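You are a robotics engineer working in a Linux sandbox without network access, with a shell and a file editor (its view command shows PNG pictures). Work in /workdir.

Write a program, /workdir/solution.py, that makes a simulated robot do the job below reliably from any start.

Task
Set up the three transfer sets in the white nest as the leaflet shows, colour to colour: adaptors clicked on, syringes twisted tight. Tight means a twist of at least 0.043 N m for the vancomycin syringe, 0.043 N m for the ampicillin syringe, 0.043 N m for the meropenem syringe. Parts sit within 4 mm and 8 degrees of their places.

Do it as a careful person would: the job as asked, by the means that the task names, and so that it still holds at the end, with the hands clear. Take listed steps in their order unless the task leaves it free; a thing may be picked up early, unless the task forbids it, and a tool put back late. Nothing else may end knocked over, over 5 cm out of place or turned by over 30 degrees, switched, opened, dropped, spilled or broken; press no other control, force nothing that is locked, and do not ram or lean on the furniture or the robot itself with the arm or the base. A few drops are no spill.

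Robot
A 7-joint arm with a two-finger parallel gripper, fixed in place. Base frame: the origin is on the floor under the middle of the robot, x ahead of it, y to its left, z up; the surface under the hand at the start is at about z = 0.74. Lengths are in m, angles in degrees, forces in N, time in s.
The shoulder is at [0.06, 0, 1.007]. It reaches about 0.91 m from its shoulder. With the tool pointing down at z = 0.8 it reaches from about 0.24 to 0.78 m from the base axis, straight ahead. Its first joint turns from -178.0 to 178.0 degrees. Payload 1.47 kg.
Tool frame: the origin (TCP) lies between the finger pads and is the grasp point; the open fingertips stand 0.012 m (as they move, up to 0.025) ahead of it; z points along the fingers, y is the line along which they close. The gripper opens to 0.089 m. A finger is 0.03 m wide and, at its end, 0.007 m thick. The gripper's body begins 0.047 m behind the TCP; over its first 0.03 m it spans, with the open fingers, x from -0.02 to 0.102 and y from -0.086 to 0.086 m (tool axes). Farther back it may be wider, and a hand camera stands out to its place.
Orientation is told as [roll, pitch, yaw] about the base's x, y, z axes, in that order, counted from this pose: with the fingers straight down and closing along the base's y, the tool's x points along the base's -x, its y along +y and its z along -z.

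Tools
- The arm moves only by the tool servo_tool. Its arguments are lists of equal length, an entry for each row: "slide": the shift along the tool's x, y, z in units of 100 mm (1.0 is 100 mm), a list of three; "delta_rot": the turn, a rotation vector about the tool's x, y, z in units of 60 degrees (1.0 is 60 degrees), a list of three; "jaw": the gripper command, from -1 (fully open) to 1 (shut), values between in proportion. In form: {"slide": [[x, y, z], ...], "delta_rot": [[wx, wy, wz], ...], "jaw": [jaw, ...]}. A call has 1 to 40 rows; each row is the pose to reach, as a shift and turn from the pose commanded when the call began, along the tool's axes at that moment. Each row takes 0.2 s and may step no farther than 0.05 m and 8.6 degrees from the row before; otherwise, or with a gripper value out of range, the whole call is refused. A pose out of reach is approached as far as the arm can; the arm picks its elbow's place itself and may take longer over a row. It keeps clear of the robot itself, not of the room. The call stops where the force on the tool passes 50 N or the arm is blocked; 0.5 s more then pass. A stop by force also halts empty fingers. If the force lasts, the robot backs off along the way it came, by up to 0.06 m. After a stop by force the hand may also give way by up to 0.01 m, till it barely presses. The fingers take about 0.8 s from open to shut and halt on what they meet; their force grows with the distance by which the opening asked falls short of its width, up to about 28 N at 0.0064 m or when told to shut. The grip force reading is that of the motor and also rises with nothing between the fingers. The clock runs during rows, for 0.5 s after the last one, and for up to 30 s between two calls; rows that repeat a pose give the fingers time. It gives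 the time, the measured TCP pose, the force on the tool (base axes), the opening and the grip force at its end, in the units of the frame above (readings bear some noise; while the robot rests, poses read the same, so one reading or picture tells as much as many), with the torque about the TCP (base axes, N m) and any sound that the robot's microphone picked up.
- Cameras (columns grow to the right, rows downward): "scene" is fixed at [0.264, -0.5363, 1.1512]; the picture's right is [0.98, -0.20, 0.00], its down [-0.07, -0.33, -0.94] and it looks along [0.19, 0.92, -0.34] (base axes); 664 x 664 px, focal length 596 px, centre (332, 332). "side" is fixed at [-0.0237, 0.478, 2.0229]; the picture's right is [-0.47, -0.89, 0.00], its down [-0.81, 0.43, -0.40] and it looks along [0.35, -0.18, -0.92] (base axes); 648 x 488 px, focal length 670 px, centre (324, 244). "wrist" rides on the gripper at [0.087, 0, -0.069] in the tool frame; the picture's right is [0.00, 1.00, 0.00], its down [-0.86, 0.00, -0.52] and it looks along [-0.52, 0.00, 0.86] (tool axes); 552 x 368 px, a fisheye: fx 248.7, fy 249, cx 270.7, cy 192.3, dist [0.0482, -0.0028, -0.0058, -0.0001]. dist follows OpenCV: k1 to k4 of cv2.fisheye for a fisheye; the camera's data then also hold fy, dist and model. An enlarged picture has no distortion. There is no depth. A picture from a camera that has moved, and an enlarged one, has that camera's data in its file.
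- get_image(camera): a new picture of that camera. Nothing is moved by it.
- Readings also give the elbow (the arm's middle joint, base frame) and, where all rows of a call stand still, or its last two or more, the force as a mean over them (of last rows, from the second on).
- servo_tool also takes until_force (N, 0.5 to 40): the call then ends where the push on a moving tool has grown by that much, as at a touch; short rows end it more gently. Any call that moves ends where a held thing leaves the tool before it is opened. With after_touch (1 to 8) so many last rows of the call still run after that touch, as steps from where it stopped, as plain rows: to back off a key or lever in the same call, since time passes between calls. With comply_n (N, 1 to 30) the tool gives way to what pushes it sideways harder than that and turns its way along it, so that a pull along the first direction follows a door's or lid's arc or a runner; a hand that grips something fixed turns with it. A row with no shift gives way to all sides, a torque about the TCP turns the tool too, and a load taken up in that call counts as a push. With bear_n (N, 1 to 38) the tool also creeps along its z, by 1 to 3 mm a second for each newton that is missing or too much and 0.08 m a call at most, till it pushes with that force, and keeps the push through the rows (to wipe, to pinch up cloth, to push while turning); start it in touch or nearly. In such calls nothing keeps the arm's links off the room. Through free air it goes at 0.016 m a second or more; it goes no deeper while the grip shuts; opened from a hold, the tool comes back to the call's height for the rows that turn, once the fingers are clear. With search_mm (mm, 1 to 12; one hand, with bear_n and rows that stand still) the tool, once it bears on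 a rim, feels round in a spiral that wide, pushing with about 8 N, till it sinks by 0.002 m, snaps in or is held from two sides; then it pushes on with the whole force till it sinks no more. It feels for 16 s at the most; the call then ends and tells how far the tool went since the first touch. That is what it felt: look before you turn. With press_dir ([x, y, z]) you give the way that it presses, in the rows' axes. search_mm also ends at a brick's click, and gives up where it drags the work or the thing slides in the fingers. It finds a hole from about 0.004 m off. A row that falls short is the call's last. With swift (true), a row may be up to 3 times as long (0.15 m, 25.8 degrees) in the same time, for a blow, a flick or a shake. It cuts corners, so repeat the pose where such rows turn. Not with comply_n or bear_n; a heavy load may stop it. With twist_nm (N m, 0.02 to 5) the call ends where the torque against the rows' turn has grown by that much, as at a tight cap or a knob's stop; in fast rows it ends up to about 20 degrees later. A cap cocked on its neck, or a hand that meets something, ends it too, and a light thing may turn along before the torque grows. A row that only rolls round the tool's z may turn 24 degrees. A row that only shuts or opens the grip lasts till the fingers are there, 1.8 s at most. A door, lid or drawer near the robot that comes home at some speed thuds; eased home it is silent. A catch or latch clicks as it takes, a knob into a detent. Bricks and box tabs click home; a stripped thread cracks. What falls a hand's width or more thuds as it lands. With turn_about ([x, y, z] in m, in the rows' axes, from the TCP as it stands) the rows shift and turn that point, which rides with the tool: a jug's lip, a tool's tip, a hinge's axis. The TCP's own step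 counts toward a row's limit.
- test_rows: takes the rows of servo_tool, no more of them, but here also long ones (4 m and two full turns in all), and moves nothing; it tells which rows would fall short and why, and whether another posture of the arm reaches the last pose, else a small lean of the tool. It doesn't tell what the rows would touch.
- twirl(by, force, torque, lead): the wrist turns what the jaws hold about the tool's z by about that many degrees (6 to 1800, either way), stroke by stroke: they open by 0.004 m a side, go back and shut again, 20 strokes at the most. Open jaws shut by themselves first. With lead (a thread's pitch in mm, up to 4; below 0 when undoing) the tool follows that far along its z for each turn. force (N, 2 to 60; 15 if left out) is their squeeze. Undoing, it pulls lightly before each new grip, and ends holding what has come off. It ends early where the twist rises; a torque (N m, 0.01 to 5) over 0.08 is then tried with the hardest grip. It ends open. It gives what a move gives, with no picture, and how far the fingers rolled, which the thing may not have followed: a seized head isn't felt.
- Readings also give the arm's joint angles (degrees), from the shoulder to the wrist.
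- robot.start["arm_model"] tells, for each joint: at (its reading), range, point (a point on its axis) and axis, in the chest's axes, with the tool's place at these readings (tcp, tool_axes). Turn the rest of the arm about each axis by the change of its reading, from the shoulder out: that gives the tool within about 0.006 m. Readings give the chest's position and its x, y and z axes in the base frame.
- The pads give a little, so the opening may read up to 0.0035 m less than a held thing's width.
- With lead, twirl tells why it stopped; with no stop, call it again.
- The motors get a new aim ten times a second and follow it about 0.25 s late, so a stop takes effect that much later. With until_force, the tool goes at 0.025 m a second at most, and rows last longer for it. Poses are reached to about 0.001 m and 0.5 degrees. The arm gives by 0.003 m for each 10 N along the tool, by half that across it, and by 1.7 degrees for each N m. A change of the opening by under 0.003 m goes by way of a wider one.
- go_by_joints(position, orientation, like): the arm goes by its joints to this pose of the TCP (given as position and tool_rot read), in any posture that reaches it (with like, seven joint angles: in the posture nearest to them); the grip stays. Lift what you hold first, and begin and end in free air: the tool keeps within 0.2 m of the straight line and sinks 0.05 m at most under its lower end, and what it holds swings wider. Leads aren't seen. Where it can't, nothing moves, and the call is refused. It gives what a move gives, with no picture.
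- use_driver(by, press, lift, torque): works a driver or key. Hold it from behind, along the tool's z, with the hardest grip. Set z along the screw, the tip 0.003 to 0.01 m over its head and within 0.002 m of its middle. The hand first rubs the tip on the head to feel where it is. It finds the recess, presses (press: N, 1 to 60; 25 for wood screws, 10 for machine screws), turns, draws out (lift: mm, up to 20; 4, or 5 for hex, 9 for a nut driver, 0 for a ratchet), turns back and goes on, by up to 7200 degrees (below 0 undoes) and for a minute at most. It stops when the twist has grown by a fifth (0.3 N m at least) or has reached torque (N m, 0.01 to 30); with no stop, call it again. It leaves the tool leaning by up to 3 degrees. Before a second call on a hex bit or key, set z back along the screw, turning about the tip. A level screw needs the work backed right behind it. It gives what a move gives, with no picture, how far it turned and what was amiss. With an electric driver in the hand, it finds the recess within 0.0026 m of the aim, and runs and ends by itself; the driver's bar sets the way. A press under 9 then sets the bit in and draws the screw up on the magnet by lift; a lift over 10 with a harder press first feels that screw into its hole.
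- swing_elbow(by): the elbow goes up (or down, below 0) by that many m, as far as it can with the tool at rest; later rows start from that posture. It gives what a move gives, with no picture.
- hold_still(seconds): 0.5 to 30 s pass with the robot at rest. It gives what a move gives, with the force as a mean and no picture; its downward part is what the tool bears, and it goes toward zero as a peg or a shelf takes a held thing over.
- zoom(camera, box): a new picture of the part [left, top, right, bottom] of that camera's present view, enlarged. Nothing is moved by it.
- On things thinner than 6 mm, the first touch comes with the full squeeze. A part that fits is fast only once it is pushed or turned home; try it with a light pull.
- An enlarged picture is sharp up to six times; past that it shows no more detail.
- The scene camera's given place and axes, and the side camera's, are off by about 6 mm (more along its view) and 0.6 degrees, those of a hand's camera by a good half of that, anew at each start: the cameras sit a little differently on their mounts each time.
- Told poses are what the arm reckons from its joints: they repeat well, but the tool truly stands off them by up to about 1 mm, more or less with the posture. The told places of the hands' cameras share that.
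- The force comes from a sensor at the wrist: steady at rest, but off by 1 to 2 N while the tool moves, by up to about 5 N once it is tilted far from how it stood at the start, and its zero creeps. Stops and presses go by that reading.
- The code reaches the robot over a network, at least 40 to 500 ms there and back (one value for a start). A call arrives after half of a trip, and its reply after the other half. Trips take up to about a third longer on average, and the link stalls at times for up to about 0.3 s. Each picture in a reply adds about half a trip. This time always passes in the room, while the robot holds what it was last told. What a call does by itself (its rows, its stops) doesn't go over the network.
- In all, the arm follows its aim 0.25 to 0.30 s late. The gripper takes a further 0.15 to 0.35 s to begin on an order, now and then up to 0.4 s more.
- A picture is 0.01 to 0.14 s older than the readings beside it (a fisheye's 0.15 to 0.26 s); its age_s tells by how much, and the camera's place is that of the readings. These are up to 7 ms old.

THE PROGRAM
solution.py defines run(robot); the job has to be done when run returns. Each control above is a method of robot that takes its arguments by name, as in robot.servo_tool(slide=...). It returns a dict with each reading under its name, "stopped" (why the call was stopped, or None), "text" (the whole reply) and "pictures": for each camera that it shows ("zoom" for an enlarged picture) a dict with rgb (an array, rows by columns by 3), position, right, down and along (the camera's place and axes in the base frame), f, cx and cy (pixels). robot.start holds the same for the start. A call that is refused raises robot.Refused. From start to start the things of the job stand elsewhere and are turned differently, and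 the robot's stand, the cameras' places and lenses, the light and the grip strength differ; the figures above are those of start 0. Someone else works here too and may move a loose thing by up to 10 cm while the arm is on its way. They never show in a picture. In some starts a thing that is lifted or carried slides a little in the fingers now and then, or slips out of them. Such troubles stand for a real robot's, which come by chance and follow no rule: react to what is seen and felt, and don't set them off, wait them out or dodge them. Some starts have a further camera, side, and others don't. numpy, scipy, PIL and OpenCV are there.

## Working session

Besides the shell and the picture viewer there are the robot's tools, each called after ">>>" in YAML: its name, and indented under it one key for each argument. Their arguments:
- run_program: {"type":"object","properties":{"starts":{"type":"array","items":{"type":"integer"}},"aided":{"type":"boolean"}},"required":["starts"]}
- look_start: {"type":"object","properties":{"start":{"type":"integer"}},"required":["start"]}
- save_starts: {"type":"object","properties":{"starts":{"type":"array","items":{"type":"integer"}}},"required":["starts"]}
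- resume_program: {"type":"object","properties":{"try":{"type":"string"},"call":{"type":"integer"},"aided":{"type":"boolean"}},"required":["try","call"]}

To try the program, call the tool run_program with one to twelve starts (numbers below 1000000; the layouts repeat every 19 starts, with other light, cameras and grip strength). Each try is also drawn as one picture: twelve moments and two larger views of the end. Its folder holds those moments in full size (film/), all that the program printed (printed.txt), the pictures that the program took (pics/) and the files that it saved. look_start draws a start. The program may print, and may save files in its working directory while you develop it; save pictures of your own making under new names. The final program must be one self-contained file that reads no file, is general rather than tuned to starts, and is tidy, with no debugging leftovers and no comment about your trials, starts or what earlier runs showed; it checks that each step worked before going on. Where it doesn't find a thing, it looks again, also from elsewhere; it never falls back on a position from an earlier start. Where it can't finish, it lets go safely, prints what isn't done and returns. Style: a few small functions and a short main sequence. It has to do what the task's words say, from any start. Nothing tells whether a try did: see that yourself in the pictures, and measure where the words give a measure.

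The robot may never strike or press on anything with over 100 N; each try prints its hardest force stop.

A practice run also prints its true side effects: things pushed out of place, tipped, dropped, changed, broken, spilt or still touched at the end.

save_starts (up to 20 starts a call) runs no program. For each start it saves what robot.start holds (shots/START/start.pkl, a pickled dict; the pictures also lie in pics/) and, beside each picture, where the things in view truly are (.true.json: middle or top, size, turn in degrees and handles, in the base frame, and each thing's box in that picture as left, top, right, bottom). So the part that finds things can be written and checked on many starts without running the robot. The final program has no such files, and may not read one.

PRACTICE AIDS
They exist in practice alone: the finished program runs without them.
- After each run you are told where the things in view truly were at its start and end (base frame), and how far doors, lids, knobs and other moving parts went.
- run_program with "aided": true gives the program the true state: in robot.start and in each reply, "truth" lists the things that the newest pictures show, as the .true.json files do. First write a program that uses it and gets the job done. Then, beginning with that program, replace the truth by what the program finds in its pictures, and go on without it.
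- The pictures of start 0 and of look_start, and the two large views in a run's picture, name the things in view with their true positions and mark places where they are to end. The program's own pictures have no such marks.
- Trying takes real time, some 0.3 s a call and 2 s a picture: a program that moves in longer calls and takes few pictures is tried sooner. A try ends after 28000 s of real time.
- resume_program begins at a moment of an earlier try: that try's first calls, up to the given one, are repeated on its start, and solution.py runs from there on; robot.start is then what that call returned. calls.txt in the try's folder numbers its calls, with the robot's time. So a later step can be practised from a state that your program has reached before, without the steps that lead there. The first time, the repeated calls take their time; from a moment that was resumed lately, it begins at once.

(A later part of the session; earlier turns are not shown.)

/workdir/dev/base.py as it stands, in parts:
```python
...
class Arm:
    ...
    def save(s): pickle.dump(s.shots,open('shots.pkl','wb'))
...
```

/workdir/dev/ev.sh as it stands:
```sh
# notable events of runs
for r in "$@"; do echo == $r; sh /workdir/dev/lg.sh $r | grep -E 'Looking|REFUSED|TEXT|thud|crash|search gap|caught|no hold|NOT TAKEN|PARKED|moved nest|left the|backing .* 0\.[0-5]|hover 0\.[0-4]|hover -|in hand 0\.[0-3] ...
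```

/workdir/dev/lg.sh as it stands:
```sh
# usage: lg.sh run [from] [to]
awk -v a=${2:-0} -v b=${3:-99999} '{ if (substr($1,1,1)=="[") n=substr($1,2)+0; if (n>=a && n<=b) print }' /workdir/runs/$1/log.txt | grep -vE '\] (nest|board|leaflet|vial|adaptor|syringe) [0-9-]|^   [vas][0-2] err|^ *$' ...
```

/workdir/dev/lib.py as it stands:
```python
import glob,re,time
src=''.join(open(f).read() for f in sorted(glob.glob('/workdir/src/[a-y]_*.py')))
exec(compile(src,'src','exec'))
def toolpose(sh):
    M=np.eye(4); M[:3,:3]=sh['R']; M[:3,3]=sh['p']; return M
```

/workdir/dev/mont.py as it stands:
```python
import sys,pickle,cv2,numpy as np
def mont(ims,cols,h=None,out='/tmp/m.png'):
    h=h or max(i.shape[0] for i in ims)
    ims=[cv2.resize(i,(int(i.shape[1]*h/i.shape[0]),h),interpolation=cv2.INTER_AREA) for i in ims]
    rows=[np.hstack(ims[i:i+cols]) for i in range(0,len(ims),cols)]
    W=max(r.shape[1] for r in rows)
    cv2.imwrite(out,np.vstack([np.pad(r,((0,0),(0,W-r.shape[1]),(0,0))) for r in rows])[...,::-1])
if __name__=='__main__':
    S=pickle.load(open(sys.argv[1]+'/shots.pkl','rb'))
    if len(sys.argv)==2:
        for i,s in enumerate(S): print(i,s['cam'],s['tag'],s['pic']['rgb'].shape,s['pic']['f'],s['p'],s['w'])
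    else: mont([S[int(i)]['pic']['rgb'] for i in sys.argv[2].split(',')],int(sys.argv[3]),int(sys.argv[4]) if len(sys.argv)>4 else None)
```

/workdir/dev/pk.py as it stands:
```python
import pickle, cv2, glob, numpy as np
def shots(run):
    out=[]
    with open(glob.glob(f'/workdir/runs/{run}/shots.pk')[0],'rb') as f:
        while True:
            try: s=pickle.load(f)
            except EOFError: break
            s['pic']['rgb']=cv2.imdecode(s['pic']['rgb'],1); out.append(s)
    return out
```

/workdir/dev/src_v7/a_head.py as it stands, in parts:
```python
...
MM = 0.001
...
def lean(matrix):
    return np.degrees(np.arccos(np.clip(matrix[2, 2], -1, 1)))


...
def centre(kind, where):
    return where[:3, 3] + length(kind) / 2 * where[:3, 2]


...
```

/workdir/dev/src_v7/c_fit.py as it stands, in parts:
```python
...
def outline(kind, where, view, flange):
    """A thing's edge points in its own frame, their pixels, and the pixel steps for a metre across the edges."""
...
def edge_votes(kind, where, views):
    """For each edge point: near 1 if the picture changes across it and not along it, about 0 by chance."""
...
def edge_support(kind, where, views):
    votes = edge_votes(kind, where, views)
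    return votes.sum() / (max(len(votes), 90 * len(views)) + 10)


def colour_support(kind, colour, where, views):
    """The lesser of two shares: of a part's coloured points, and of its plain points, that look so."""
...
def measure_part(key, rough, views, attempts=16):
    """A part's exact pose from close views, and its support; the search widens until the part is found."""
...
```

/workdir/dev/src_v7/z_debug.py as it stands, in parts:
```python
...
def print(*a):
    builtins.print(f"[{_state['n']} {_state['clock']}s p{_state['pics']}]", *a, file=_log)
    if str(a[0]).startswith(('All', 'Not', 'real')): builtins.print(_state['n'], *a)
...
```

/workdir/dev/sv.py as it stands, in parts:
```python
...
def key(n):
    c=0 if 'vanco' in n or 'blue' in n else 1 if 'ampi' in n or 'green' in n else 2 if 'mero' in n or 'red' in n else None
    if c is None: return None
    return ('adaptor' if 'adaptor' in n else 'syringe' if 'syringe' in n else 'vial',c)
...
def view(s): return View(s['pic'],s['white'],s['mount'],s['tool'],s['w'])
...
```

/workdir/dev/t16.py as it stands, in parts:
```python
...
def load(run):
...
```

>>> run_program:
  starts: [59,60,61,62,63,64,65,66,67,68,69,70]
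  aided: true

```text
start 59: the program ran to its end; ended at 966 s after 561 calls; force stops 0; side effects: none; picture: runs/034_start59/film.png
truly, at the start (base frame, m): vial nest middle [0.559, -0.311, 0.755], turned -119.0 degrees; open vancomycin vial middle [0.426, 0.189, 0.776], turned -98.0 degrees; open ampicillin vial middle [0.74, 0.082, 0.776], turned 124.0 degrees; open meropenem vial middle [0.497, -0.126, 0.776], turned -178.0 degrees; blue vial adaptor middle [0.383, 0.128, 0.758], turned 87.0 degrees; vancomycin syringe middle [0.638, -0.011, 0.797], turned 146.0 degrees; green vial adaptor middle [0.561, 0.005, 0.764], turned -23.0 degrees; ampicillin syringe middle [0.514, 0.208, 0.797], turned -42.0 degrees; red vial adaptor middle [0.467, 0.054, 0.764], turned -84.0 degrees; meropenem syringe middle [0.402, -0.192, 0.797], turned 133.0 degrees; transfer set board middle [0.52, 0.025, 0.763], turned -90.0 degrees
truly, at the end (base frame, m): vial nest middle [0.559, -0.311, 0.755], turned -119.0 degrees; open vancomycin vial middle [0.601, -0.248, 0.787], turned 156.0 degrees; open ampicillin vial middle [0.565, -0.314, 0.787], turned 14.0 degrees; open meropenem vial middle [0.528, -0.379, 0.787], turned -37.0 degrees; blue vial adaptor middle [0.601, -0.248, 0.832], turned -21.0 degrees; vancomycin syringe middle [0.601, -0.249, 0.9], turned 61.0 degrees; green vial adaptor middle [0.565, -0.314, 0.832], turned -129.0 degrees; ampicillin syringe middle [0.565, -0.314, 0.9], turned -119.0 degrees; red vial adaptor middle [0.528, -0.379, 0.832], turned 37.0 degrees; meropenem syringe middle [0.528, -0.38, 0.9], turned -119.0 degrees
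561 All three sets are fitted and tight.
561 real 1448 cpu 108

start 60: the program ran to its end; ended at 784 s after 487 calls; force stops 0; side effects: none; picture: runs/034_start60/film.png
truly, at the start (base frame, m): vial nest middle [0.491, 0.406, 0.755], turned 135.0 degrees; open vancomycin vial middle [0.307, 0.806, 0.776], turned -178.0 degrees; open ampicillin vial middle [0.362, 0.606, 0.78], turned -100.0 degrees; open meropenem vial middle [0.182, 0.754, 0.779], turned 118.0 degrees; blue vial adaptor middle [0.146, 0.418, 0.758], turned -114.0 degrees; vancomycin syringe middle [0.407, 0.56, 0.797], turned 172.0 degrees; green vial adaptor middle [0.08, 0.544, 0.758], turned -145.0 degrees; ampicillin syringe middle [0.235, 0.364, 0.797], turned -92.0 degrees; red vial adaptor middle [0.279, 0.418, 0.758], turned 148.0 degrees; meropenem syringe middle [0.187, 0.511, 0.803], turned -102.0 degrees
truly, at the end (base frame, m): vial nest middle [0.491, 0.406, 0.755], turned 135.0 degrees; open vancomycin vial middle [0.54, 0.35, 0.787], turned 25.0 degrees; open ampicillin vial middle [0.487, 0.403, 0.787], turned 23.0 degrees; open meropenem vial middle [0.433, 0.455, 0.787], turned 90.0 degrees; blue vial adaptor middle [0.54, 0.35, 0.832], turned -8.0 degrees; vancomycin syringe middle [0.54, 0.35, 0.9], turned -45.0 degrees; green vial adaptor middle [0.487, 0.403, 0.832], turned 127.0 degrees; ampicillin syringe middle [0.487, 0.403, 0.9], turned 136.0 degrees; red vial adaptor middle [0.433, 0.455, 0.832], turned 103.0 degrees; meropenem syringe middle [0.433, 0.455, 0.9], turned 135.0 degrees; transfer batch leaflet middle [0.544, 0.615, 0.873], turned -45.0 degrees
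487 All three sets are fitted and tight.
487 real 1270 cpu 86

start 61: the program ran to its end; ended at 922 s after 568 calls; force stops 0; side effects: none; picture: runs/034_start61/film.png
truly, at the start (base frame, m): vial nest middle [0.634, 0.047, 0.755], turned 122.0 degrees; open vancomycin vial middle [0.281, 0.257, 0.776], turned 73.0 degrees; open ampicillin vial middle [0.242, 0.39, 0.776], turned 142.0 degrees; open meropenem vial middle [0.381, 0.279, 0.782], turned 148.0 degrees; blue vial adaptor middle [0.484, 0.417, 0.758], turned 154.0 degrees; vancomycin syringe middle [0.423, 0.094, 0.797], turned -43.0 degrees; green vial adaptor middle [0.362, 0.515, 0.758], turned -91.0 degrees; ampicillin syringe middle [0.489, 0.501, 0.797], turned -109.0 degrees; red vial adaptor middle [0.649, 0.203, 0.758], turned -78.0 degrees; meropenem syringe middle [0.279, 0.338, 0.797], turned -136.0 degrees
truly, at the end (base frame, m): vial nest middle [0.634, 0.047, 0.755], turned 122.0 degrees; open vancomycin vial middle [0.67, -0.019, 0.787], turned -140.0 degrees; open ampicillin vial middle [0.629, 0.044, 0.787], turned -33.0 degrees; open meropenem vial middle [0.589, 0.107, 0.787], turned -68.0 degrees; blue vial adaptor middle [0.67, -0.02, 0.832], turned -68.0 degrees; vancomycin syringe middle [0.67, -0.02, 0.9], turned 123.0 degrees; green vial adaptor middle [0.629, 0.044, 0.832], turned 167.0 degrees; ampicillin syringe middle [0.629, 0.044, 0.9], turned 123.0 degrees; red vial adaptor middle [0.589, 0.107, 0.832], turned 105.0 degrees; meropenem syringe middle [0.588, 0.107, 0.9], turned -57.0 degrees; transfer set board middle [0.421, 0.315, 0.763], turned -45.0 degrees; transfer batch leaflet middle [0.798, 0.268, 0.873], turned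 -44.0 degrees
568 All three sets are fitted and tight.
568 real 1399 cpu 102

start 62: the program ran to its end; ended at 743 s after 481 calls; force stops 0; side effects: none; picture: runs/034_start62/film.png
truly, at the start (base frame, m): vial nest middle [0.569, 0.077, 0.755], turned -96.0 degrees; open vancomycin vial middle [0.391, 0.144, 0.776], turned 3.0 degrees; open ampicillin vial middle [0.298, 0.421, 0.776], turned -25.0 degrees; open meropenem vial middle [0.231, 0.351, 0.776], turned 30.0 degrees; blue vial adaptor middle [0.383, 0.298, 0.764], turned -47.0 degrees; vancomycin syringe middle [0.646, 0.245, 0.797], turned -71.0 degrees; green vial adaptor middle [0.542, 0.478, 0.758], turned 40.0 degrees; ampicillin syringe middle [0.32, 0.211, 0.797], turned -140.0 degrees; red vial adaptor middle [0.68, 0.175, 0.758], turned -26.0 degrees; meropenem syringe middle [0.388, 0.515, 0.797], turned -35.0 degrees; transfer set board middle [0.434, 0.315, 0.763], turned -45.0 degrees; transfer batch leaflet middle [0.775, 0.312, 0.873], turned -43.0 degrees
truly, at the end (base frame, m): vial nest middle [0.569, 0.077, 0.755], turned -96.0 degrees; open vancomycin vial middle [0.582, 0.151, 0.787], turned -29.0 degrees; open ampicillin vial middle [0.576, 0.077, 0.787], turned -89.0 degrees; open meropenem vial middle [0.568, 0.002, 0.787], turned -78.0 degrees; blue vial adaptor middle [0.582, 0.151, 0.832], turned -126.0 degrees; vancomycin syringe middle [0.583, 0.151, 0.9], turned 85.0 degrees; green vial adaptor middle [0.576, 0.077, 0.832], turned -115.0 degrees; ampicillin syringe middle [0.577, 0.077, 0.9], turned 85.0 degrees; red vial adaptor middle [0.568, 0.002, 0.832], turned -31.0 degrees; meropenem syringe middle [0.568, 0.002,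 0.9], turned 85.0 degrees; transfer set board middle [0.434, 0.315, 0.763], turned -45.0 degrees; transfer batch leaflet middle [0.775, 0.312, 0.873], turned -43.0 degrees
481 All three sets are fitted and tight.
481 real 1199 cpu 83

start 63: the program ran to its end; ended at 1038 s after 577 calls; force stops 0; side effects: none; picture: runs/034_start63/film.png
truly, at the start (base frame, m): vial nest middle [0.433, 0.408, 0.755], turned 59.0 degrees; open vancomycin vial middle [0.21, 0.59, 0.782], turned -102.0 degrees; open ampicillin vial middle [0.307, 0.449, 0.776], turned -138.0 degrees; open meropenem vial middle [0.059, 0.777, 0.776], turned 172.0 degrees; blue vial adaptor middle [0.221, 0.476, 0.758], turned 7.0 degrees; vancomycin syringe middle [0.262, 0.544, 0.797], turned 174.0 degrees; green vial adaptor middle [0.365, 0.578, 0.758], turned 31.0 degrees; ampicillin syringe middle [0.144, 0.532, 0.797], turned 18.0 degrees; red vial adaptor middle [0.151, 0.668, 0.764], turned -35.0 degrees; meropenem syringe middle [0.3, 0.625, 0.803], turned -93.0 degrees; transfer batch leaflet middle [0.54, 0.666, 0.873], turned -40.0 degrees
truly, at the end (base frame, m): vial nest middle [0.433, 0.408, 0.755], turned 59.0 degrees; open vancomycin vial middle [0.389, 0.346, 0.787], turned -143.0 degrees; open ampicillin vial middle [0.427, 0.411, 0.787], turned 105.0 degrees; open meropenem vial middle [0.466, 0.476, 0.787], turned 27.0 degrees; blue vial adaptor middle [0.389, 0.346, 0.832], turned 97.0 degrees; vancomycin syringe middle [0.389, 0.347, 0.9], turned 60.0 degrees; green vial adaptor middle [0.427, 0.411, 0.832], turned -29.0 degrees; ampicillin syringe middle [0.427, 0.411, 0.9], turned -121.0 degrees; red vial adaptor middle [0.466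, 0.476, 0.832], turned 174.0 degrees; meropenem syringe middle [0.467, 0.475, 0.9], turned 59.0 degrees
577 All three sets are fitted and tight.
577 real 1536 cpu 85

start 64: the program ran to its end; ended at 1042 s after 570 calls; force stops 0; side effects: none; picture: runs/034_start64/film.png
truly, at the start (base frame, m): vial nest middle [0.603, 0.088, 0.755], turned -71.0 degrees; open vancomycin vial middle [0.715, 0.166, 0.776], turned -47.0 degrees; open ampicillin vial middle [0.668, 0.213, 0.776], turned 133.0 degrees; open meropenem vial middle [0.355, 0.482, 0.776], turned 16.0 degrees; blue vial adaptor middle [0.504, 0.502, 0.758], turned 144.0 degrees; vancomycin syringe middle [0.473, 0.55, 0.797], turned 67.0 degrees; green vial adaptor middle [0.453, 0.171, 0.761], turned -129.0 degrees; ampicillin syringe middle [0.204, 0.353, 0.797], turned 69.0 degrees; red vial adaptor middle [0.329, 0.293, 0.764], turned 13.0 degrees; meropenem syringe middle [0.274, 0.406, 0.797], turned 106.0 degrees
truly, at the end (base frame, m): vial nest middle [0.603, 0.088, 0.755], turned -71.0 degrees; open vancomycin vial middle [0.585, 0.161, 0.787], turned 69.0 degrees; open ampicillin vial middle [0.608, 0.089, 0.787], turned 78.0 degrees; open meropenem vial middle [0.633, 0.018, 0.787], turned 145.0 degrees; blue vial adaptor middle [0.585, 0.161, 0.832], turned 12.0 degrees; vancomycin syringe middle [0.585, 0.161, 0.9], turned 109.0 degrees; green vial adaptor middle [0.608, 0.089, 0.832], turned 160.0 degrees; ampicillin syringe middle [0.608, 0.089, 0.9], turned -71.0 degrees; red vial adaptor middle [0.632, 0.018, 0.832], turned 136.0 degrees; meropenem syringe middle [0.632, 0.018, 0.9], turned 109.0 degrees; transfer set board middle [0.421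, 0.315, 0.763], turned -45.0 degrees
570 All three sets are fitted and tight.
570 real 1501 cpu 113

start 65: the program ran to its end; ended at 1014 s after 580 calls; force stops 0; side effects: none; picture: runs/034_start65/film.png
truly, at the start (base frame, m): vial nest middle [0.578, 0.062, 0.755], turned -140.0 degrees; open vancomycin vial middle [0.33, 0.183, 0.761], turned -50.0 degrees; open ampicillin vial middle [0.446, 0.426, 0.776], turned 170.0 degrees; open meropenem vial middle [0.356, 0.343, 0.776], turned -164.0 degrees; blue vial adaptor middle [0.552, 0.197, 0.764], turned -138.0 degrees; vancomycin syringe middle [0.486, 0.117, 0.803], turned -57.0 degrees; green vial adaptor middle [0.531, 0.4, 0.758], turned -142.0 degrees; ampicillin syringe middle [0.774, 0.063, 0.797], turned -2.0 degrees; red vial adaptor middle [0.726, -0.03, 0.758], turned 56.0 degrees; meropenem syringe middle [0.417, 0.277, 0.803], turned -24.0 degrees; transfer set board middle [0.491, 0.244, 0.763], turned -45.0 degrees
truly, at the end (base frame, m): vial nest middle [0.578, 0.062, 0.755], turned -140.0 degrees; open vancomycin vial middle [0.641, 0.106, 0.787], turned -57.0 degrees; open ampicillin vial middle [0.583, 0.058, 0.787], turned 47.0 degrees; open meropenem vial middle [0.526, 0.01, 0.787], turned 29.0 degrees; blue vial adaptor middle [0.64, 0.106, 0.832], turned 118.0 degrees; vancomycin syringe middle [0.64, 0.106, 0.9], turned -140.0 degrees; green vial adaptor middle [0.583, 0.058, 0.832], turned 92.0 degrees; ampicillin syringe middle [0.583, 0.058, 0.9], turned -140.0 degrees; red vial adaptor middle [0.526, 0.01, 0.832], turned -23.0 degrees; meropenem syringe middle [0.526, 0.01, 0.9], turned -140.0 degrees; transfer set board middle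 [0.491, 0.244, 0.763], turned -45.0 degrees
580 All three sets are fitted and tight.
580 real 1506 cpu 111

start 66: the program ran to its end; ended at 864 s after 511 calls; force stops 0; side effects: none; picture: runs/034_start66/film.png
truly, at the start (base frame, m): vial nest middle [0.715, 0.017, 0.755], turned -141.0 degrees; open vancomycin vial middle [0.342, 0.343, 0.776], turned 127.0 degrees; open ampicillin vial middle [0.497, 0.115, 0.782], turned 53.0 degrees; open meropenem vial middle [0.509, 0.29, 0.782], turned -55.0 degrees; blue vial adaptor middle [0.52, 0.523, 0.758], turned -23.0 degrees; vancomycin syringe middle [0.664, 0.219, 0.797], turned 113.0 degrees; green vial adaptor middle [0.277, 0.234, 0.758], turned -112.0 degrees; ampicillin syringe middle [0.55, 0.386, 0.797], turned 116.0 degrees; red vial adaptor middle [0.54, 0.066, 0.758], turned 130.0 degrees; meropenem syringe middle [0.452, 0.187, 0.803], turned -61.0 degrees
truly, at the end (base frame, m): vial nest middle [0.715, 0.017, 0.755], turned -141.0 degrees; open vancomycin vial middle [0.778, 0.06, 0.787], turned 18.0 degrees; open ampicillin vial middle [0.719, 0.012, 0.787], turned 6.0 degrees; open meropenem vial middle [0.661, -0.034, 0.787], turned -163.0 degrees; blue vial adaptor middle [0.778, 0.06, 0.832], turned -135.0 degrees; vancomycin syringe middle [0.778, 0.059, 0.9], turned 39.0 degrees; green vial adaptor middle [0.719, 0.012, 0.832], turned 138.0 degrees; ampicillin syringe middle [0.72, 0.012, 0.9], turned -141.0 degrees; red vial adaptor middle [0.661, -0.034, 0.832], turned 36.0 degrees; meropenem syringe middle [0.661, -0.034, 0.9], turned -141.0 degrees; transfer set board middle [0.492, 0.244, 0.763], turned -45.0 degrees
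511 All three sets are fitted and tight.
511 real 1376 cpu 87

start 67: the program ran to its end; ended at 895 s after 573 calls; force stops 0; side effects: none; picture: runs/034_start67/film.png
truly, at the start (base frame, m): vial nest middle [0.565, 0.086, 0.755], turned -104.0 degrees; open vancomycin vial middle [0.444, 0.116, 0.776], turned 109.0 degrees; open ampicillin vial middle [0.549, 0.498, 0.78], turned 106.0 degrees; open meropenem vial middle [0.383, 0.367, 0.776], turned -89.0 degrees; blue vial adaptor middle [0.435, 0.366, 0.764], turned 168.0 degrees; vancomycin syringe middle [0.561, 0.436, 0.803], turned -4.0 degrees; green vial adaptor middle [0.408, 0.463, 0.762], turned -9.0 degrees; ampicillin syringe middle [0.406, 0.31, 0.797], turned -66.0 degrees; red vial adaptor middle [0.638, 0.41, 0.758], turned -51.0 degrees; meropenem syringe middle [0.433, 0.517, 0.797], turned 37.0 degrees; transfer batch leaflet middle [0.763, 0.116, 0.873], turned -89.0 degrees
truly, at the end (base frame, m): vial nest middle [0.565, 0.086, 0.755], turned -104.0 degrees; open vancomycin vial middle [0.589, 0.159, 0.787], turned -141.0 degrees; open ampicillin vial middle [0.571, 0.085, 0.787], turned -44.0 degrees; open meropenem vial middle [0.554, 0.012, 0.787], turned 125.0 degrees; blue vial adaptor middle [0.589, 0.158, 0.832], turned 64.0 degrees; vancomycin syringe middle [0.589, 0.158, 0.9], turned -103.0 degrees; green vial adaptor middle [0.571, 0.085, 0.832], turned 100.0 degrees; ampicillin syringe middle [0.571, 0.085, 0.9], turned 77.0 degrees; red vial adaptor middle [0.554, 0.012, 0.832], turned -94.0 degrees; meropenem syringe middle [0.554, 0.012, 0.9], turned -103.0 degrees; transfer batch leaflet middle [0.763, 0.116, 0.873], turned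 -89.0 degrees; transfer set board middle [0.52, 0.375, 0.763], turned -90.0 degrees
572 All three sets are fitted and tight.
572 real 1423 cpu 122

start 68: the program ran to its end; ended at 836 s after 492 calls; force stops 0; side effects: none; picture: runs/034_start68/film.png
truly, at the start (base frame, m): vial nest middle [0.456, 0.408, 0.755], turned 146.0 degrees; open vancomycin vial middle [0.117, 0.366, 0.776], turned 179.0 degrees; open ampicillin vial middle [0.081, 0.712, 0.776], turned 36.0 degrees; open meropenem vial middle [0.018, 0.475, 0.776], turned 31.0 degrees; blue vial adaptor middle [0.356, 0.56, 0.758], turned 48.0 degrees; vancomycin syringe middle [0.013, 0.541, 0.797], turned -180.0 degrees; green vial adaptor middle [0.301, 0.409, 0.758], turned 18.0 degrees; ampicillin syringe middle [0.264, 0.526, 0.803], turned -5.0 degrees; red vial adaptor middle [0.195, 0.433, 0.764], turned -76.0 degrees; meropenem syringe middle [-0.006, 0.6, 0.797], turned 103.0 degrees; transfer set board middle [0.175, 0.52, 0.763], turned 0.0 degrees
truly, at the end (base frame, m): vial nest middle [0.456, 0.408, 0.755], turned 146.0 degrees; open vancomycin vial middle [0.515, 0.362, 0.787], turned -85.0 degrees; open ampicillin vial middle [0.452, 0.404, 0.787], turned 129.0 degrees; open meropenem vial middle [0.391, 0.446, 0.787], turned -81.0 degrees; blue vial adaptor middle [0.515, 0.362, 0.832], turned 161.0 degrees; vancomycin syringe middle [0.515, 0.362, 0.9], turned 146.0 degrees; green vial adaptor middle [0.452, 0.404, 0.832], turned 165.0 degrees; ampicillin syringe middle [0.452, 0.404, 0.9], turned 146.0 degrees; red vial adaptor middle [0.391, 0.446, 0.832], turned -155.0 degrees; meropenem syringe middle [0.391, 0.446, 0.9], turned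 -34.0 degrees; transfer set board middle [0.175, 0.52, 0.763], turned 0.0 degrees
492 All three sets are fitted and tight.
492 real 1324 cpu 83

start 69: the program ran to its end; ended at 805 s after 476 calls; force stops 0; side effects: none; picture: runs/034_start69/film.png
truly, at the start (base frame, m): vial nest middle [0.616, 0.088, 0.755], turned -113.0 degrees; open vancomycin vial middle [0.469, 0.191, 0.776], turned 12.0 degrees; open ampicillin vial middle [0.631, 0.294, 0.779], turned -164.0 degrees; open meropenem vial middle [0.658, 0.602, 0.776], turned 112.0 degrees; blue vial adaptor middle [0.423, 0.46, 0.758], turned -65.0 degrees; vancomycin syringe middle [0.569, 0.263, 0.797], turned 97.0 degrees; green vial adaptor middle [0.554, 0.573, 0.758], turned 142.0 degrees; ampicillin syringe middle [0.397, 0.292, 0.797], turned 11.0 degrees; red vial adaptor middle [0.515, 0.367, 0.764], turned 21.0 degrees; meropenem syringe middle [0.413, 0.349, 0.797], turned 118.0 degrees; transfer set board middle [0.57, 0.425, 0.763], turned -90.0 degrees
truly, at the end (base frame, m): vial nest middle [0.616, 0.088, 0.755], turned -113.0 degrees; open vancomycin vial middle [0.652, 0.155, 0.787], turned -38.0 degrees; open ampicillin vial middle [0.622, 0.086, 0.787], turned 97.0 degrees; open meropenem vial middle [0.592, 0.016, 0.787], turned 32.0 degrees; blue vial adaptor middle [0.652, 0.155, 0.832], turned -165.0 degrees; vancomycin syringe middle [0.651, 0.154, 0.9], turned -113.0 degrees; green vial adaptor middle [0.622, 0.086, 0.832], turned 48.0 degrees; ampicillin syringe middle [0.621, 0.086, 0.9], turned -113.0 degrees; red vial adaptor middle [0.592, 0.016, 0.832], turned -76.0 degrees; meropenem syringe middle [0.592, 0.016, 0.9],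 turned -113.0 degrees; transfer batch leaflet middle [0.818, 0.233, 0.873], turned -91.0 degrees
476 All three sets are fitted and tight.
476 real 1265 cpu 86

start 70: the program ran to its end; ended at 909 s after 528 calls; force stops 0; side effects: none; picture: runs/034_start70/film.png
truly, at the start (base frame, m): vial nest middle [0.691, 0.005, 0.755], turned 123.0 degrees; open vancomycin vial middle [0.441, 0.298, 0.782], turned -127.0 degrees; open ampicillin vial middle [0.391, 0.379, 0.776], turned 4.0 degrees; open meropenem vial middle [0.49, 0.153, 0.782], turned -42.0 degrees; blue vial adaptor middle [0.384, 0.162, 0.758], turned 87.0 degrees; vancomycin syringe middle [0.451, 0.425, 0.797], turned 53.0 degrees; green vial adaptor middle [0.608, 0.385, 0.758], turned -163.0 degrees; ampicillin syringe middle [0.334, 0.309, 0.797], turned -157.0 degrees; red vial adaptor middle [0.541, 0.197, 0.764], turned 7.0 degrees; meropenem syringe middle [0.616, 0.327, 0.779], turned 28.0 degrees; transfer set board middle [0.491, 0.244, 0.763], turned -45.0 degrees
truly, at the end (base frame, m): vial nest middle [0.691, 0.005, 0.755], turned 123.0 degrees; open vancomycin vial middle [0.727, -0.061, 0.787], turned 60.0 degrees; open ampicillin vial middle [0.686, 0.002, 0.787], turned 103.0 degrees; open meropenem vial middle [0.645, 0.065, 0.787], turned -155.0 degrees; blue vial adaptor middle [0.727, -0.061, 0.832], turned -75.0 degrees; vancomycin syringe middle [0.727, -0.061, 0.9], turned 123.0 degrees; green vial adaptor middle [0.686, 0.002, 0.832], turned 65.0 degrees; ampicillin syringe middle [0.686, 0.002, 0.9], turned -56.0 degrees; red vial adaptor middle [0.645, 0.065, 0.832], turned -108.0 degrees; meropenem syringe middle [0.645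, 0.065, 0.9], turned 123.0 degrees; transfer set board middle [0.491, 0.244, 0.763], turned -45.0 degrees
527 All three sets are fitted and tight.
527 real 1432 cpu 106
```

```bash
cd /workdir; W=130 sh dev/ev.sh $(ls runs | grep ^034) | grep -vE 'TEXT mean|it sank and bears|touch gap 0.01[78]|search gap -?0.000'; cat > dev/tw.sh <<'E'
for r in "$@"; do echo -n "$r: "; grep -E '\] +stroke' /workdir/runs/$r/log.txt | sed -E 's/.*stroke ([0-9]+) ([0-9]+) twist ([-0-9.]+) ([-0-9]+).*/\4 \3/' | awk '($1>435&&$2<0.07)||($1<435&&$2>0.04){printf "%s:%s ",$1,$2}'; echo " clicks $(grep -c 'click snap' /workdir/runs/$r/log.txt)/$(grep -c '\] *click' /workdir/runs/$r/log.txt)"; done
E
sh dev/tw.sh $(ls runs | grep ^034)
```

```text
== 034_start59
67 p19 * servo_tool stopped in row 4: the held thing left the tool; the commanded pose is now the measured one None [-0.3, -0.1, -
67 p19 Looking again: the red vial can't be seated as it is held.
106 p32 moved nest err [1.6 -0.8] yaw -0.2 at [0.559 -0.311]
116 p35 moved nest err [0.9 -0.5] yaw -0.4 at [0.559 -0.311]
== 034_start60
== 034_start61
94 p28 hover -0.0
101 p30 backing ('vial', 0) 0.19
107 p32 backing ('vial', 0) 0.04
107 p32 Looking again: the blue vial is not where it was thought to be.
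145 p45 moved nest err [0.4 0.3] yaw 0.6 at [0.634 0.047]
155 p48 moved nest err [-0.3 0.3] yaw 0.5 at [0.634 0.047]
== 034_start62
== 034_start63
== 034_start64
96 p28 hover -0.0
103 p30 backing ('vial', 0) 0.12
109 p32 backing ('vial', 0) 0.06
109 p32 Looking again: the blue vial is not where it was thought to be.
147 p45 moved nest err [-1.1 -0.9] yaw -0.3 at [0.603 0.088]
157 p48 moved nest err [-0.9 -0.3] yaw -0.5 at [0.603 0.088]
== 034_start65
132 p38 grasp ('vial', 0) 15.45 (75, 0.042)
153 p40 PARKED
278 p70 Looking again: the blue adaptor can't be seated as it is held.
281 p71 * go_by_joints the held thing left the tool; the commanded pose is now the measured one None [0.6, 0.0, 0.5] 
281 p71 Looking again: the arm did not arrive (the held thing left the tool; the commanded pose is now the measured one).
319 p84 moved nest err [-0.4 -0.3] yaw 0.1 at [0.578 0.062]
329 p87 moved nest err [-0.2 0.7] yaw 0.2 at [0.578 0.062]
== 034_start66
287 p76 in hand 0.38 [-0.3 0.1 9.4] -0.4
287 p76 touch gap 0.0025
289 p76 search gap 0.0023 [0.0021 0.0008]
== 034_start67
67 p19 * go_by_joints the held thing left the tool; the commanded pose is now the measured one None [-0.3, -0.2, -0.1] 
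68 p19 Looking again: the blue vial slipped out.
105 p32 moved nest err [-0.8 -1.5] yaw -0.2 at [0.565 0.086]
115 p35 moved nest err [-0.5 -0.1] yaw 0.5 at [0.565 0.086]
203 p59 grasp ('vial', 0) 12.56 (60, 0.042)
219 p61 PARKED
235 p64 REFUSED go_by_joints it found no way there; nothing moved {'position': array([0.585, 0.166, 0.853]), 'orientation': array(
== 034_start68
== 034_start69
== 034_start70
57 p18 backing ('syringe', 2) 0.26
63 p20 backing ('syringe', 2) 0.58
431 p102 backing ('syringe', 2) 0.53
441 p103 REFUSED go_by_joints it found no way there; nothing moved {'position': array([0.638, 0.068, 0.941]), 'orientation': array
034_start59:  clicks 3/3
034_start60:  clicks 3/3
034_start61: 449:0.06  clicks 3/3
034_start62:  clicks 3/3
034_start63:  clicks 3/3
034_start64:  clicks 3/3
034_start65:  clicks 3/3
034_start66:  clicks 3/3
034_start67:  clicks 3/3
034_start68:  clicks 3/3
034_start69:  clicks 3/3
034_start70:  clicks 3/3
```

```bash
cd /workdir; sh dev/lg.sh 034_start65 265 350 | grep -vE 'nest votes|moved nest' | cut -c1-150; echo; sh dev/lg.sh 034_start66 272 305 | grep -vE 'nest votes' | cut -c1-150; echo; sh dev/lg.sh 034_start70 50 64 | cut -c1-120;  sh dev/lg.sh 034_start70 425 460 | cut -c1-120
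```

```text
268 p69 backing ('adaptor', 0) 0.84
268 p69 INSPECT a0 err [-0.3 1. -0.1] lean 0.4/0
268 p69 grasp ('adaptor', 0) 0.02 (0, 0.015)
273 p70 hover 0.76
278 p70 TAKEN a0 err [2.2 1.6 47.8] lean 0.3/13 w 0.0 held [0.0006 0. 0.0435] 180.0
278 p70 Looking again: the blue adaptor can't be seated as it is held.
281 p71 * go_by_joints the held thing left the tool; the commanded pose is now the measured one None [0.6, 0.0, 0.5] 
281 p71 Looking again: the arm did not arrive (the held thing left the tool; the commanded pose is now the measured one).
329 p87 nest support 0.91
329 p87 NEST nest err [-0.2 0.7] yaw 0.2 at [0.578 0.062]
335 p89 review ('adaptor', 0) 0.1
335 p89 review ('vial', 0) 0.85
335 p89 SURVEY mount [-0.003 0.0046 0.0046 -0.0096 -0.0089 -0.0016] nest [0.5778 0.0627] -139.78 [0.578, 0.062, 0.755] -140.0 
342 p91 backing ('adaptor', 0) 0.86
342 p91 INSPECT a0 err [-1. 0.6 -0.7] lean 12.9/13
342 p91 grasp ('adaptor', 0) 0.1 (0, 0.015)
347 p92 hover 0.81

272 p73 hover 0.67
277 p73 TAKEN s0 err [0.8 0.3 -0.3] lean 0.1/0 yaw 0 w 0.0207 held [-0.0146 0. 0.0963] 169.9
280 p74 in hand 0.72 [-0. -0.4 -0.3] -0.2
280 p74 HOLD s0 err [0.6 0.2 -0.6] lean 0.2/0 yaw -0 q [3.3 47.6 2.4 48.3 -0.9 74.1 -3.4]
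287 p76 in hand 0.38 [-0.3 0.1 9.4] -0.4
287 p76 HOLD s0 err [3.2 0.7 2.5] lean 0.5/1 yaw -0 q [3.5 46.4 2.2 57.3 -1.3 66. -3.2]
287 p76 touch gap 0.0025
287 p76 TEXT mean force: [-0.44, -0.67, 6.55] | joint angles: [4.0, 45.9, 1.7, 58.3, -1.7, 64.9, -1.7] | the tool went since the first touch: [0.0003,
289 p76 search gap 0.0023 [0.0021 0.0008]
293 p76 stroke 34 6 twist 0.007 34 [1.2 -2.7 6.] None [0.9647 -0.5025 -0.0836]
302 p80 backing ('syringe', 0) 0.84
302 p80 INSPECT s0 err [0.5 0.4 -0.7] lean 1.1/1 yaw -0

51 p16 nest support 0.93
51 p16 moved nest err [-0.1 0.2] yaw -0.1 at [0.691 0.005]
51 p16 NEST nest err [-0.1 0.2] yaw -0.1 at [0.691 0.005]
51 p16 SURVEY mount [0.0024 0.0006 -0.006 0.0017 0.0019 -0.0016] nest [0.6909 0.0052] 122.89 [0.691, 0.005, 0.755] 123.0
57 p18 backing ('syringe', 2) 0.26
63 p20 backing ('syringe', 2) 0.58
63 p20 INSPECT s2 err [0.3 0.1 0.8] lean 54.1/54 yaw -18
431 p102 backing ('syringe', 2) 0.53
431 p102 INSPECT s2 err [-1.5 -0.3 0.9] lean 57.1/54 yaw -0
431 p102 grasp ('syringe', 2) 2.4 (60, 0.021)
435 p103 hover 0.6
440 p103 TAKEN s2 err [-1. -0.3 -0.7] lean 53.7/54 yaw 4 w 0.0207 held [0.0481 0. 0.037] 119.7
441 p103 REFUSED go_by_joints it found no way there; nothing moved {'position': array([0.638, 0.068, 0.941]), 'orientati
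445 p104 in hand 0.74 [-0.1 0. 0.4] 0.1
445 p104 HOLD s2 err [1. -0.4 -0.4] lean 0.1/0 yaw 2 q [10.5 6.9 -0.2 127.5 -115.3 26. -48.2]
448 p105 touch gap 0.0005
452 p105 stroke 0 6 twist 0.002 0 [0.9 -0.5 4.8] None [0.3461 0.0017 -0.14]
```

```bash
cd /workdir/dev; export OMP_NUM_THREADS=1 OPENBLAS_NUM_THREADS=1; cat t14.py t15.py; python3 t14.py 034_start70 52 64; cp /tmp/m.png /tmp/m1.png; python3 t14.py 034_start70 425 436; python3 -c "
from PIL import Image
a,b=Image.open('/tmp/m1.png'),Image.open('/tmp/m.png'); c=Image.new('RGB',(max(a.width,b.width),a.height+b.height)); c.paste(a,(0,0)); c.paste(b,(0,a.height)); c.save('/tmp/m2.png'); print(c.size)"
```

```text
from sv import *
S=shots(sys.argv[1]); a,b=int(sys.argv[2]),int(sys.argv[3])
ims=[]
for s in S:
    if a<=s['n']<=b and 'view_of' in s['stack']:
        v=view(s); k,W=s['cur'][:2]
        im=np.clip(v.rgb*150,0,255).astype(np.uint8)
        for p in outline(k[0],W,v,True)[1]: cv2.circle(im,tuple(int(round(x)) for x in p),1,(255,255,0),-1)
        cv2.putText(im,f"{s['n']} {k}",(5,20),0,0.6,(255,0,0),2); ims.append(im)
mont(ims[:8],4,330)
from sv import *
np.set_printoptions(precision=2,suppress=True,linewidth=200)
import os
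def cases():
    out=[]
    for run in sorted(glob.glob('/workdir/runs/023*')+glob.glob('/workdir/runs/019*')):
        S=[s for s in shots(run.split('/')[-1]) if 'view_of' in s['stack'] and 'inspect' in s['stack'] or 'look_round' in s['stack'] and 'view_of' in s['stack']]
        i=0
        while i<len(S)-1:
            a,b=S[i],S[i+1]
            if a['cur'][0]==b['cur'][0] and b['n']-a['n']<8:
                T={key(t['name']):t for t in (a['truth'] or [])+(b['truth'] or [])}
                k=a['cur'][0]
                if k in T and np.linalg.norm(np.array(T[k]['centre'])-centre(k[0],a['cur'][1]))<0.05 and (T[k]['tilt']>8 or len(out)%1==0 and (a['n']%7==0)): out.append((run[-11:],a,b,T[k]))
                i+=2
            else: i+=1
    return out
if not os.path.exists('c15.pk'): pickle.dump(cases(),open('c15.pk','wb'))
C=pickle.load(open('c15.pk','rb')); print(len(C))
rng=np.random.default_rng(1)
for run,a,b,t in C[int(sys.argv[1])::int(sys.argv[2])]:
    k,W=a['cur'][:2]; V=[view(a),view(b)]; res=[]
    for rep in range(2):
        R=W
        if rep:
            ax=unit(rng.normal(size=3)); ax[2]=abs(ax[2]); R=part_pose(anchor(k[0],W)+rng.normal(size=3)*0.002-ANCHOR[k[0]]*MM*ax,ax)
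        t0=time.time(); w,s=measure_part(k,R,V)
        res.append(f"{s:.2f} e{np.linalg.norm(centre(k[0],w)-t['centre'])/MM:.1f} l{lean(w)-t['tilt']:.1f} {time.time()-t0:.0f}s"+(' BAD' if s<0.5 or np.linalg.norm(centre(k[0],w)-t['centre'])>0.003 else ''))
    print(run,a['n'],k,t['tilt'],res,flush=True)
(1320, 660)
```

View /tmp/m2.png

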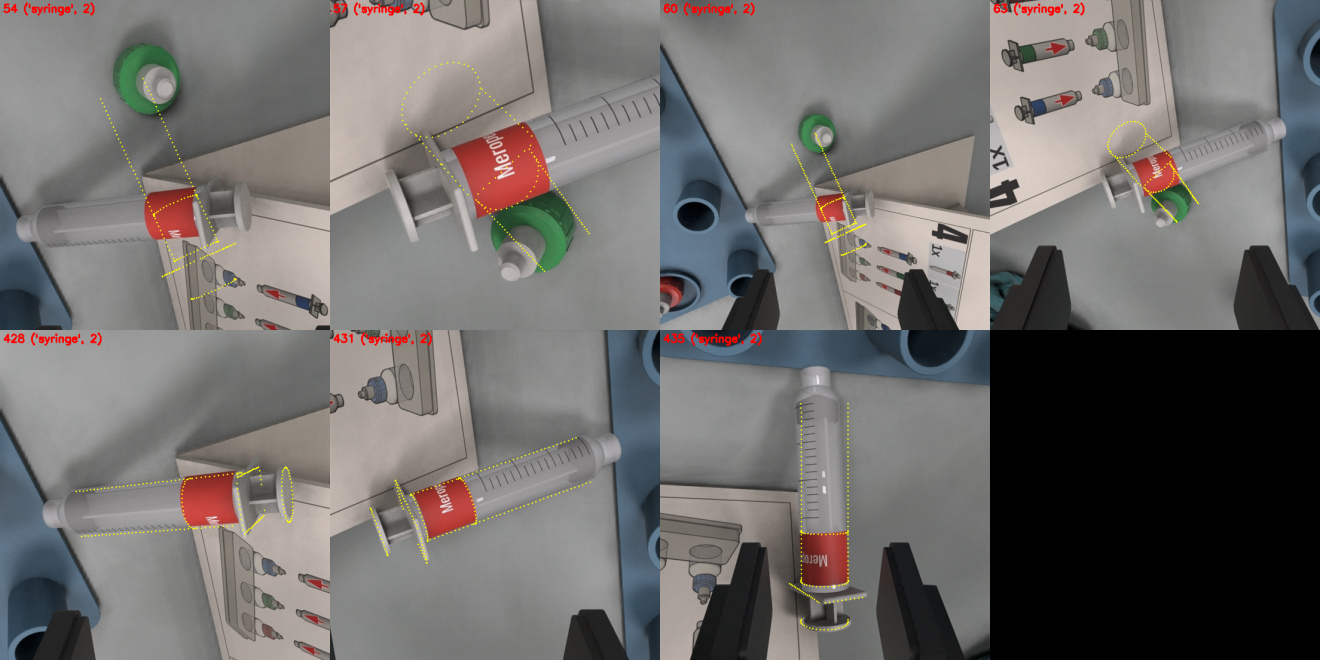

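```bash
cd /workdir; python3 - <<'E'
import re,glob,numpy as np
rows=[];low=[]
for f in sorted(glob.glob('runs/03[234]*/log.txt')+glob.glob('runs/027*/log.txt')):
    L=open(f).read().split('\n')
    for i,l in enumerate(L):
        m=re.search(r"backing \('(\w+)', (\d)\) ([-0-9.]+)",l)
        if not m: continue
        b=float(m[3]); n=re.search(r'INSPECT \w\d err \[(.*?)\] lean ([0-9.]+)/(\d+)',L[i+1])
        if n:
            e=np.linalg.norm(np.array(n[1].split(),float)); rows.append((b,m[1],e,float(n[2]),int(n[3]),f[5:-8],l.split()[0]))
        else: low.append((b,m[1][0],f[5:-8]))
print(len(rows))
for r in sorted(rows)[:22]: print(r[0],r[1],round(r[2],1),*r[3:])
print('big err');
for r in sorted(rows,key=lambda r:-r[2])[:10]: print(r[0],r[1],round(r[2],1),*r[3:])
print(sorted(low,reverse=True)[:25])
E
```

```text
1104
0.45 adaptor 22.9 66.9 116 032_start38 [503
0.45 adaptor 23.0 66.6 116 032_start38 [322
0.45 adaptor 23.0 64.2 116 032_start38 [823
0.45 adaptor 23.2 64.9 116 032_start38 [1263
0.46 adaptor 22.7 67.0 116 032_start38 [853
0.46 adaptor 22.8 66.1 116 032_start38 [704
0.46 adaptor 22.8 66.3 116 032_start38 [957
0.46 adaptor 22.8 66.4 116 032_start38 [927
0.46 adaptor 22.9 65.9 116 032_start38 [835
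0.46 adaptor 22.9 66.3 116 032_start38 [423
0.46 adaptor 22.9 66.8 116 032_start38 [1168
0.46 adaptor 22.9 65.2 116 032_start38 [1257
0.46 adaptor 22.9 66.3 116 032_start38 [1156
0.46 adaptor 23.0 66.7 116 032_start38 [939
0.46 adaptor 23.0 66.6 116 032_start38 [626
0.46 adaptor 23.0 65.3 116 032_start38 [1144
0.46 adaptor 23.0 66.1 116 032_start38 [734
0.46 adaptor 23.0 66.5 116 032_start38 [1061
0.46 adaptor 23.1 65.2 116 032_start38 [1044
0.46 adaptor 23.1 66.8 116 032_start38 [608
0.47 adaptor 22.8 66.0 116 032_start38 [406
0.47 adaptor 22.9 66.7 116 032_start38 [1032
big err
0.47 adaptor 23.3 66.2 116 032_start38 [1280
0.45 adaptor 23.2 64.9 116 032_start38 [1263
0.47 adaptor 23.2 65.6 116 032_start38 [497
0.47 adaptor 23.2 66.0 116 032_start38 [521
0.46 adaptor 23.1 66.8 116 032_start38 [608
0.46 adaptor 23.1 65.2 116 032_start38 [1044
0.46 adaptor 23.0 66.5 116 032_start38 [1061
0.46 adaptor 23.0 66.1 116 032_start38 [734
0.46 adaptor 23.0 65.3 116 032_start38 [1144
0.46 adaptor 23.0 66.6 116 032_start38 [626
[(0.45, 'a', '032_start38'), (0.45, 'a', '032_start38'), (0.45, 'a', '032_start38'), (0.45, 'a', '032_start38'), (0.45, 'a', '032_start38'), (0.44, 'a', '032_start38'), (0.44, 'a', '032_start38'), (0.44, 'a', '032_start38'), (0.44, 'a', '032_start38'), (0.44, 'a', '032_start38'), (0.44, 'a', '032_start38'), (0.44, 'a', '032_start38'), (0.44, 'a', '032_start38'), (0.44, 'a', '032_start38'), (0.44, 'a', '032_start38'), (0.44, 'a', '032_start38'), (0.44, 'a', '032_start38'), (0.44, 'a', '032_start38'), (0.44, 'a', '032_start38'), (0.43, 'a', '032_start38'), (0.4, 's', '027_start32'), (0.36, 'a', '027_start34'), (0.26, 's', '034_start70'), (0.25, 'v', '027_start36'), (0.19, 'v', '034_start61')]
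```

```bash
cd /workdir; cat > dev/bk.py <<'E'
import re,glob,sys,numpy as np
rows=[];low=[]
for f in sorted(sum((glob.glob(f'/workdir/runs/{a}*/log.txt') for a in sys.argv[1:]),[])):
    if '032_start38' in f: continue
    L=open(f).read().split('\n')
    for i,l in enumerate(L):
        m=re.search(r"backing \('(\w+)', (\d)\) ([-0-9.]+)",l)
        if not m: continue
        b=float(m[3]); n=re.search(r'INSPECT \w\d err \[(.*?)\] lean ([0-9.]+)/(\d+)',L[i+1])
        if n:
            e=np.linalg.norm(np.array(n[1].split(),float)); rows.append((b,m[1],e,float(n[2]),int(n[3]),f[14:-8],l.split()[0]))
        else: low.append((b,m[1][0],f[14:-8]))
print(len(rows))
for r in sorted(rows)[:14]: print(r[0],r[1],round(r[2],1),*r[3:])
print('big err');
for r in sorted(rows,key=lambda r:-r[2])[:6]: print(r[0],r[1],round(r[2],1),*r[3:])
print(sorted(low,reverse=True)[:8])
E
python3 dev/bk.py 027 032 033 034
```

```text
1064
0.52 syringe 0.7 53.0 54 032_start51 [412
0.53 syringe 0.7 53.7 54 027_start32 [417
0.53 syringe 1.8 57.1 54 034_start70 [431
0.54 syringe 0.6 53.7 54 027_start32 [62
0.54 syringe 0.7 52.9 54 032_start51 [57
0.58 syringe 0.9 54.1 54 034_start70 [63
0.61 syringe 2.8 90.2 90 027_start20 [626
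0.63 syringe 0.7 83.7 85 027_start34 [58
0.64 syringe 1.2 89.8 90 027_start37 [489
0.64 vial 0.6 90.0 90 027_start27 [162
0.65 adaptor 1.0 114.5 116 033_start55 [361
0.65 syringe 0.6 87.8 85 027_start34 [246
0.65 syringe 3.1 89.9 90 027_start20 [593
0.66 syringe 0.5 90.1 90 033_start56 [479
big err
0.7 vial 6.7 12.3 0 033_start54 [68
0.68 syringe 3.2 89.7 90 027_start20 [599
0.65 syringe 3.1 89.9 90 027_start20 [593
0.76 syringe 2.9 1.3 1 027_start20 [448
0.61 syringe 2.8 90.2 90 027_start20 [626
0.78 syringe 2.7 0.4 1 027_start20 [502
[(0.4, 's', '027_start32'), (0.36, 'a', '027_start34'), (0.26, 's', '034_start70'), (0.25, 'v', '027_start36'), (0.19, 'v', '034_start61'), (0.13, 's', '027_start20'), (0.12, 'v', '034_start64'), (0.12, 'v', '027_start36')]
```

```bash
cd /workdir/dev; export OMP_NUM_THREADS=1 OPENBLAS_NUM_THREADS=1; cat > t21.py <<'E'
from sv import *
import lib
np.set_printoptions(precision=2,suppress=True,linewidth=200)
cases=[('032_start51',412),('027_start32',417),('034_start70',431),('027_start32',62),('027_start20',626),('027_start34',58),('033_start56',479),('027_start37',489)]
if not __import__('os').path.exists('c21.pk'):
    C=[]
    for run,n in cases:
        S=[s for s in shots(run) if n-7<=s['n']<=n and 'view_of' in s['stack']][-2:]; C.append((run,n,S))
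    pickle.dump(C,open('c21.pk','wb'))
for run,n,S in pickle.load(open('c21.pk','rb')):
    V=[view(s) for s in S]; k,W=S[0]['cur'][:2]; T={key(t['name']):t for s in S for t in s['truth']}[k]
    W,b=measure_part(k,W,V)
    votes=edge_votes(k[0],W,V); loc=np.concatenate([outline(k[0],W,v,True)[0] for v in V])/MM
    h=loc[:,2].round(1); grp={'top':h==113.7,'l95':h==95.4,'l73':h==73.2,'fl':h==99.3}; rest=~np.any(list(grp.values()),0); grp['flankL']=rest&(h>73); grp['flank']=rest&(h<=73)&(h>13); grp['tip']=rest&(h<=13)
    print(run,n,round(b,2),'err',round(np.linalg.norm(centre(k[0],W)-T['centre'])/MM,1),round(lean(W)-T['tilt'],1),'edge',round(edge_support(k[0],W,V),2),'col',round(colour_support(*k,W,V),2),{g:(int(m.sum()),round(float(votes[m].mean()),2)) for g,m in grp.items() if m.any()})
E
python3 t21.py
```

```text
032_start51 412 0.55 err 1.1 -0.8 edge 0.55 col 0.91 {'top': (63, 0.17), 'l95': (30, 0.55), 'l73': (44, 0.88), 'fl': (95, 0.45), 'flankL': (42, 0.95), 'flank': (120, 0.62)}
027_start32 417 0.57 err 2.4 -0.0 edge 0.57 col 0.94 {'top': (64, 0.25), 'l95': (32, 0.52), 'l73': (44, 0.84), 'fl': (91, 0.57), 'flankL': (43, 0.94), 'flank': (120, 0.58)}
034_start70 431 0.55 err 1.7 -0.1 edge 0.55 col 0.92 {'top': (64, 0.22), 'l95': (32, 0.52), 'l73': (44, 0.85), 'fl': (93, 0.55), 'flankL': (43, 0.91), 'flank': (120, 0.52)}
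027_start32 62 0.58 err 2.2 -0.2 edge 0.58 col 0.95 {'top': (64, 0.27), 'l95': (32, 0.56), 'l73': (44, 0.85), 'fl': (93, 0.57), 'flankL': (42, 0.92), 'flank': (120, 0.6)}
027_start20 626 0.68 err 4.5 0.2 edge 0.68 col 0.95 {'top': (63, 0.47), 'l95': (30, 0.7), 'l73': (45, 0.89), 'fl': (98, 0.59), 'flankL': (42, 0.97), 'flank': (120, 0.74)}
027_start34 58 0.35 err 54.7 9.8 edge 0.35 col 0.86 {'top': (64, -0.06), 'l95': (26, 0.78), 'l73': (45, 0.71), 'fl': (80, 0.47), 'flankL': (42, 0.84), 'flank': (119, 0.13)}
033_start56 479 0.67 err 1.3 -0.3 edge 0.67 col 0.89 {'top': (47, 0.9), 'l95': (46, 0.64), 'l73': (45, 0.37), 'fl': (56, 0.78), 'flankL': (44, 0.88), 'flank': (120, 0.62)}
027_start37 489 0.61 err 2.2 0.1 edge 0.61 col 0.91 {'top': (63, 0.16), 'l95': (32, 0.8), 'l73': (44, 0.83), 'fl': (97, 0.41), 'flankL': (41, 0.92), 'flank': (120, 0.8)}
```

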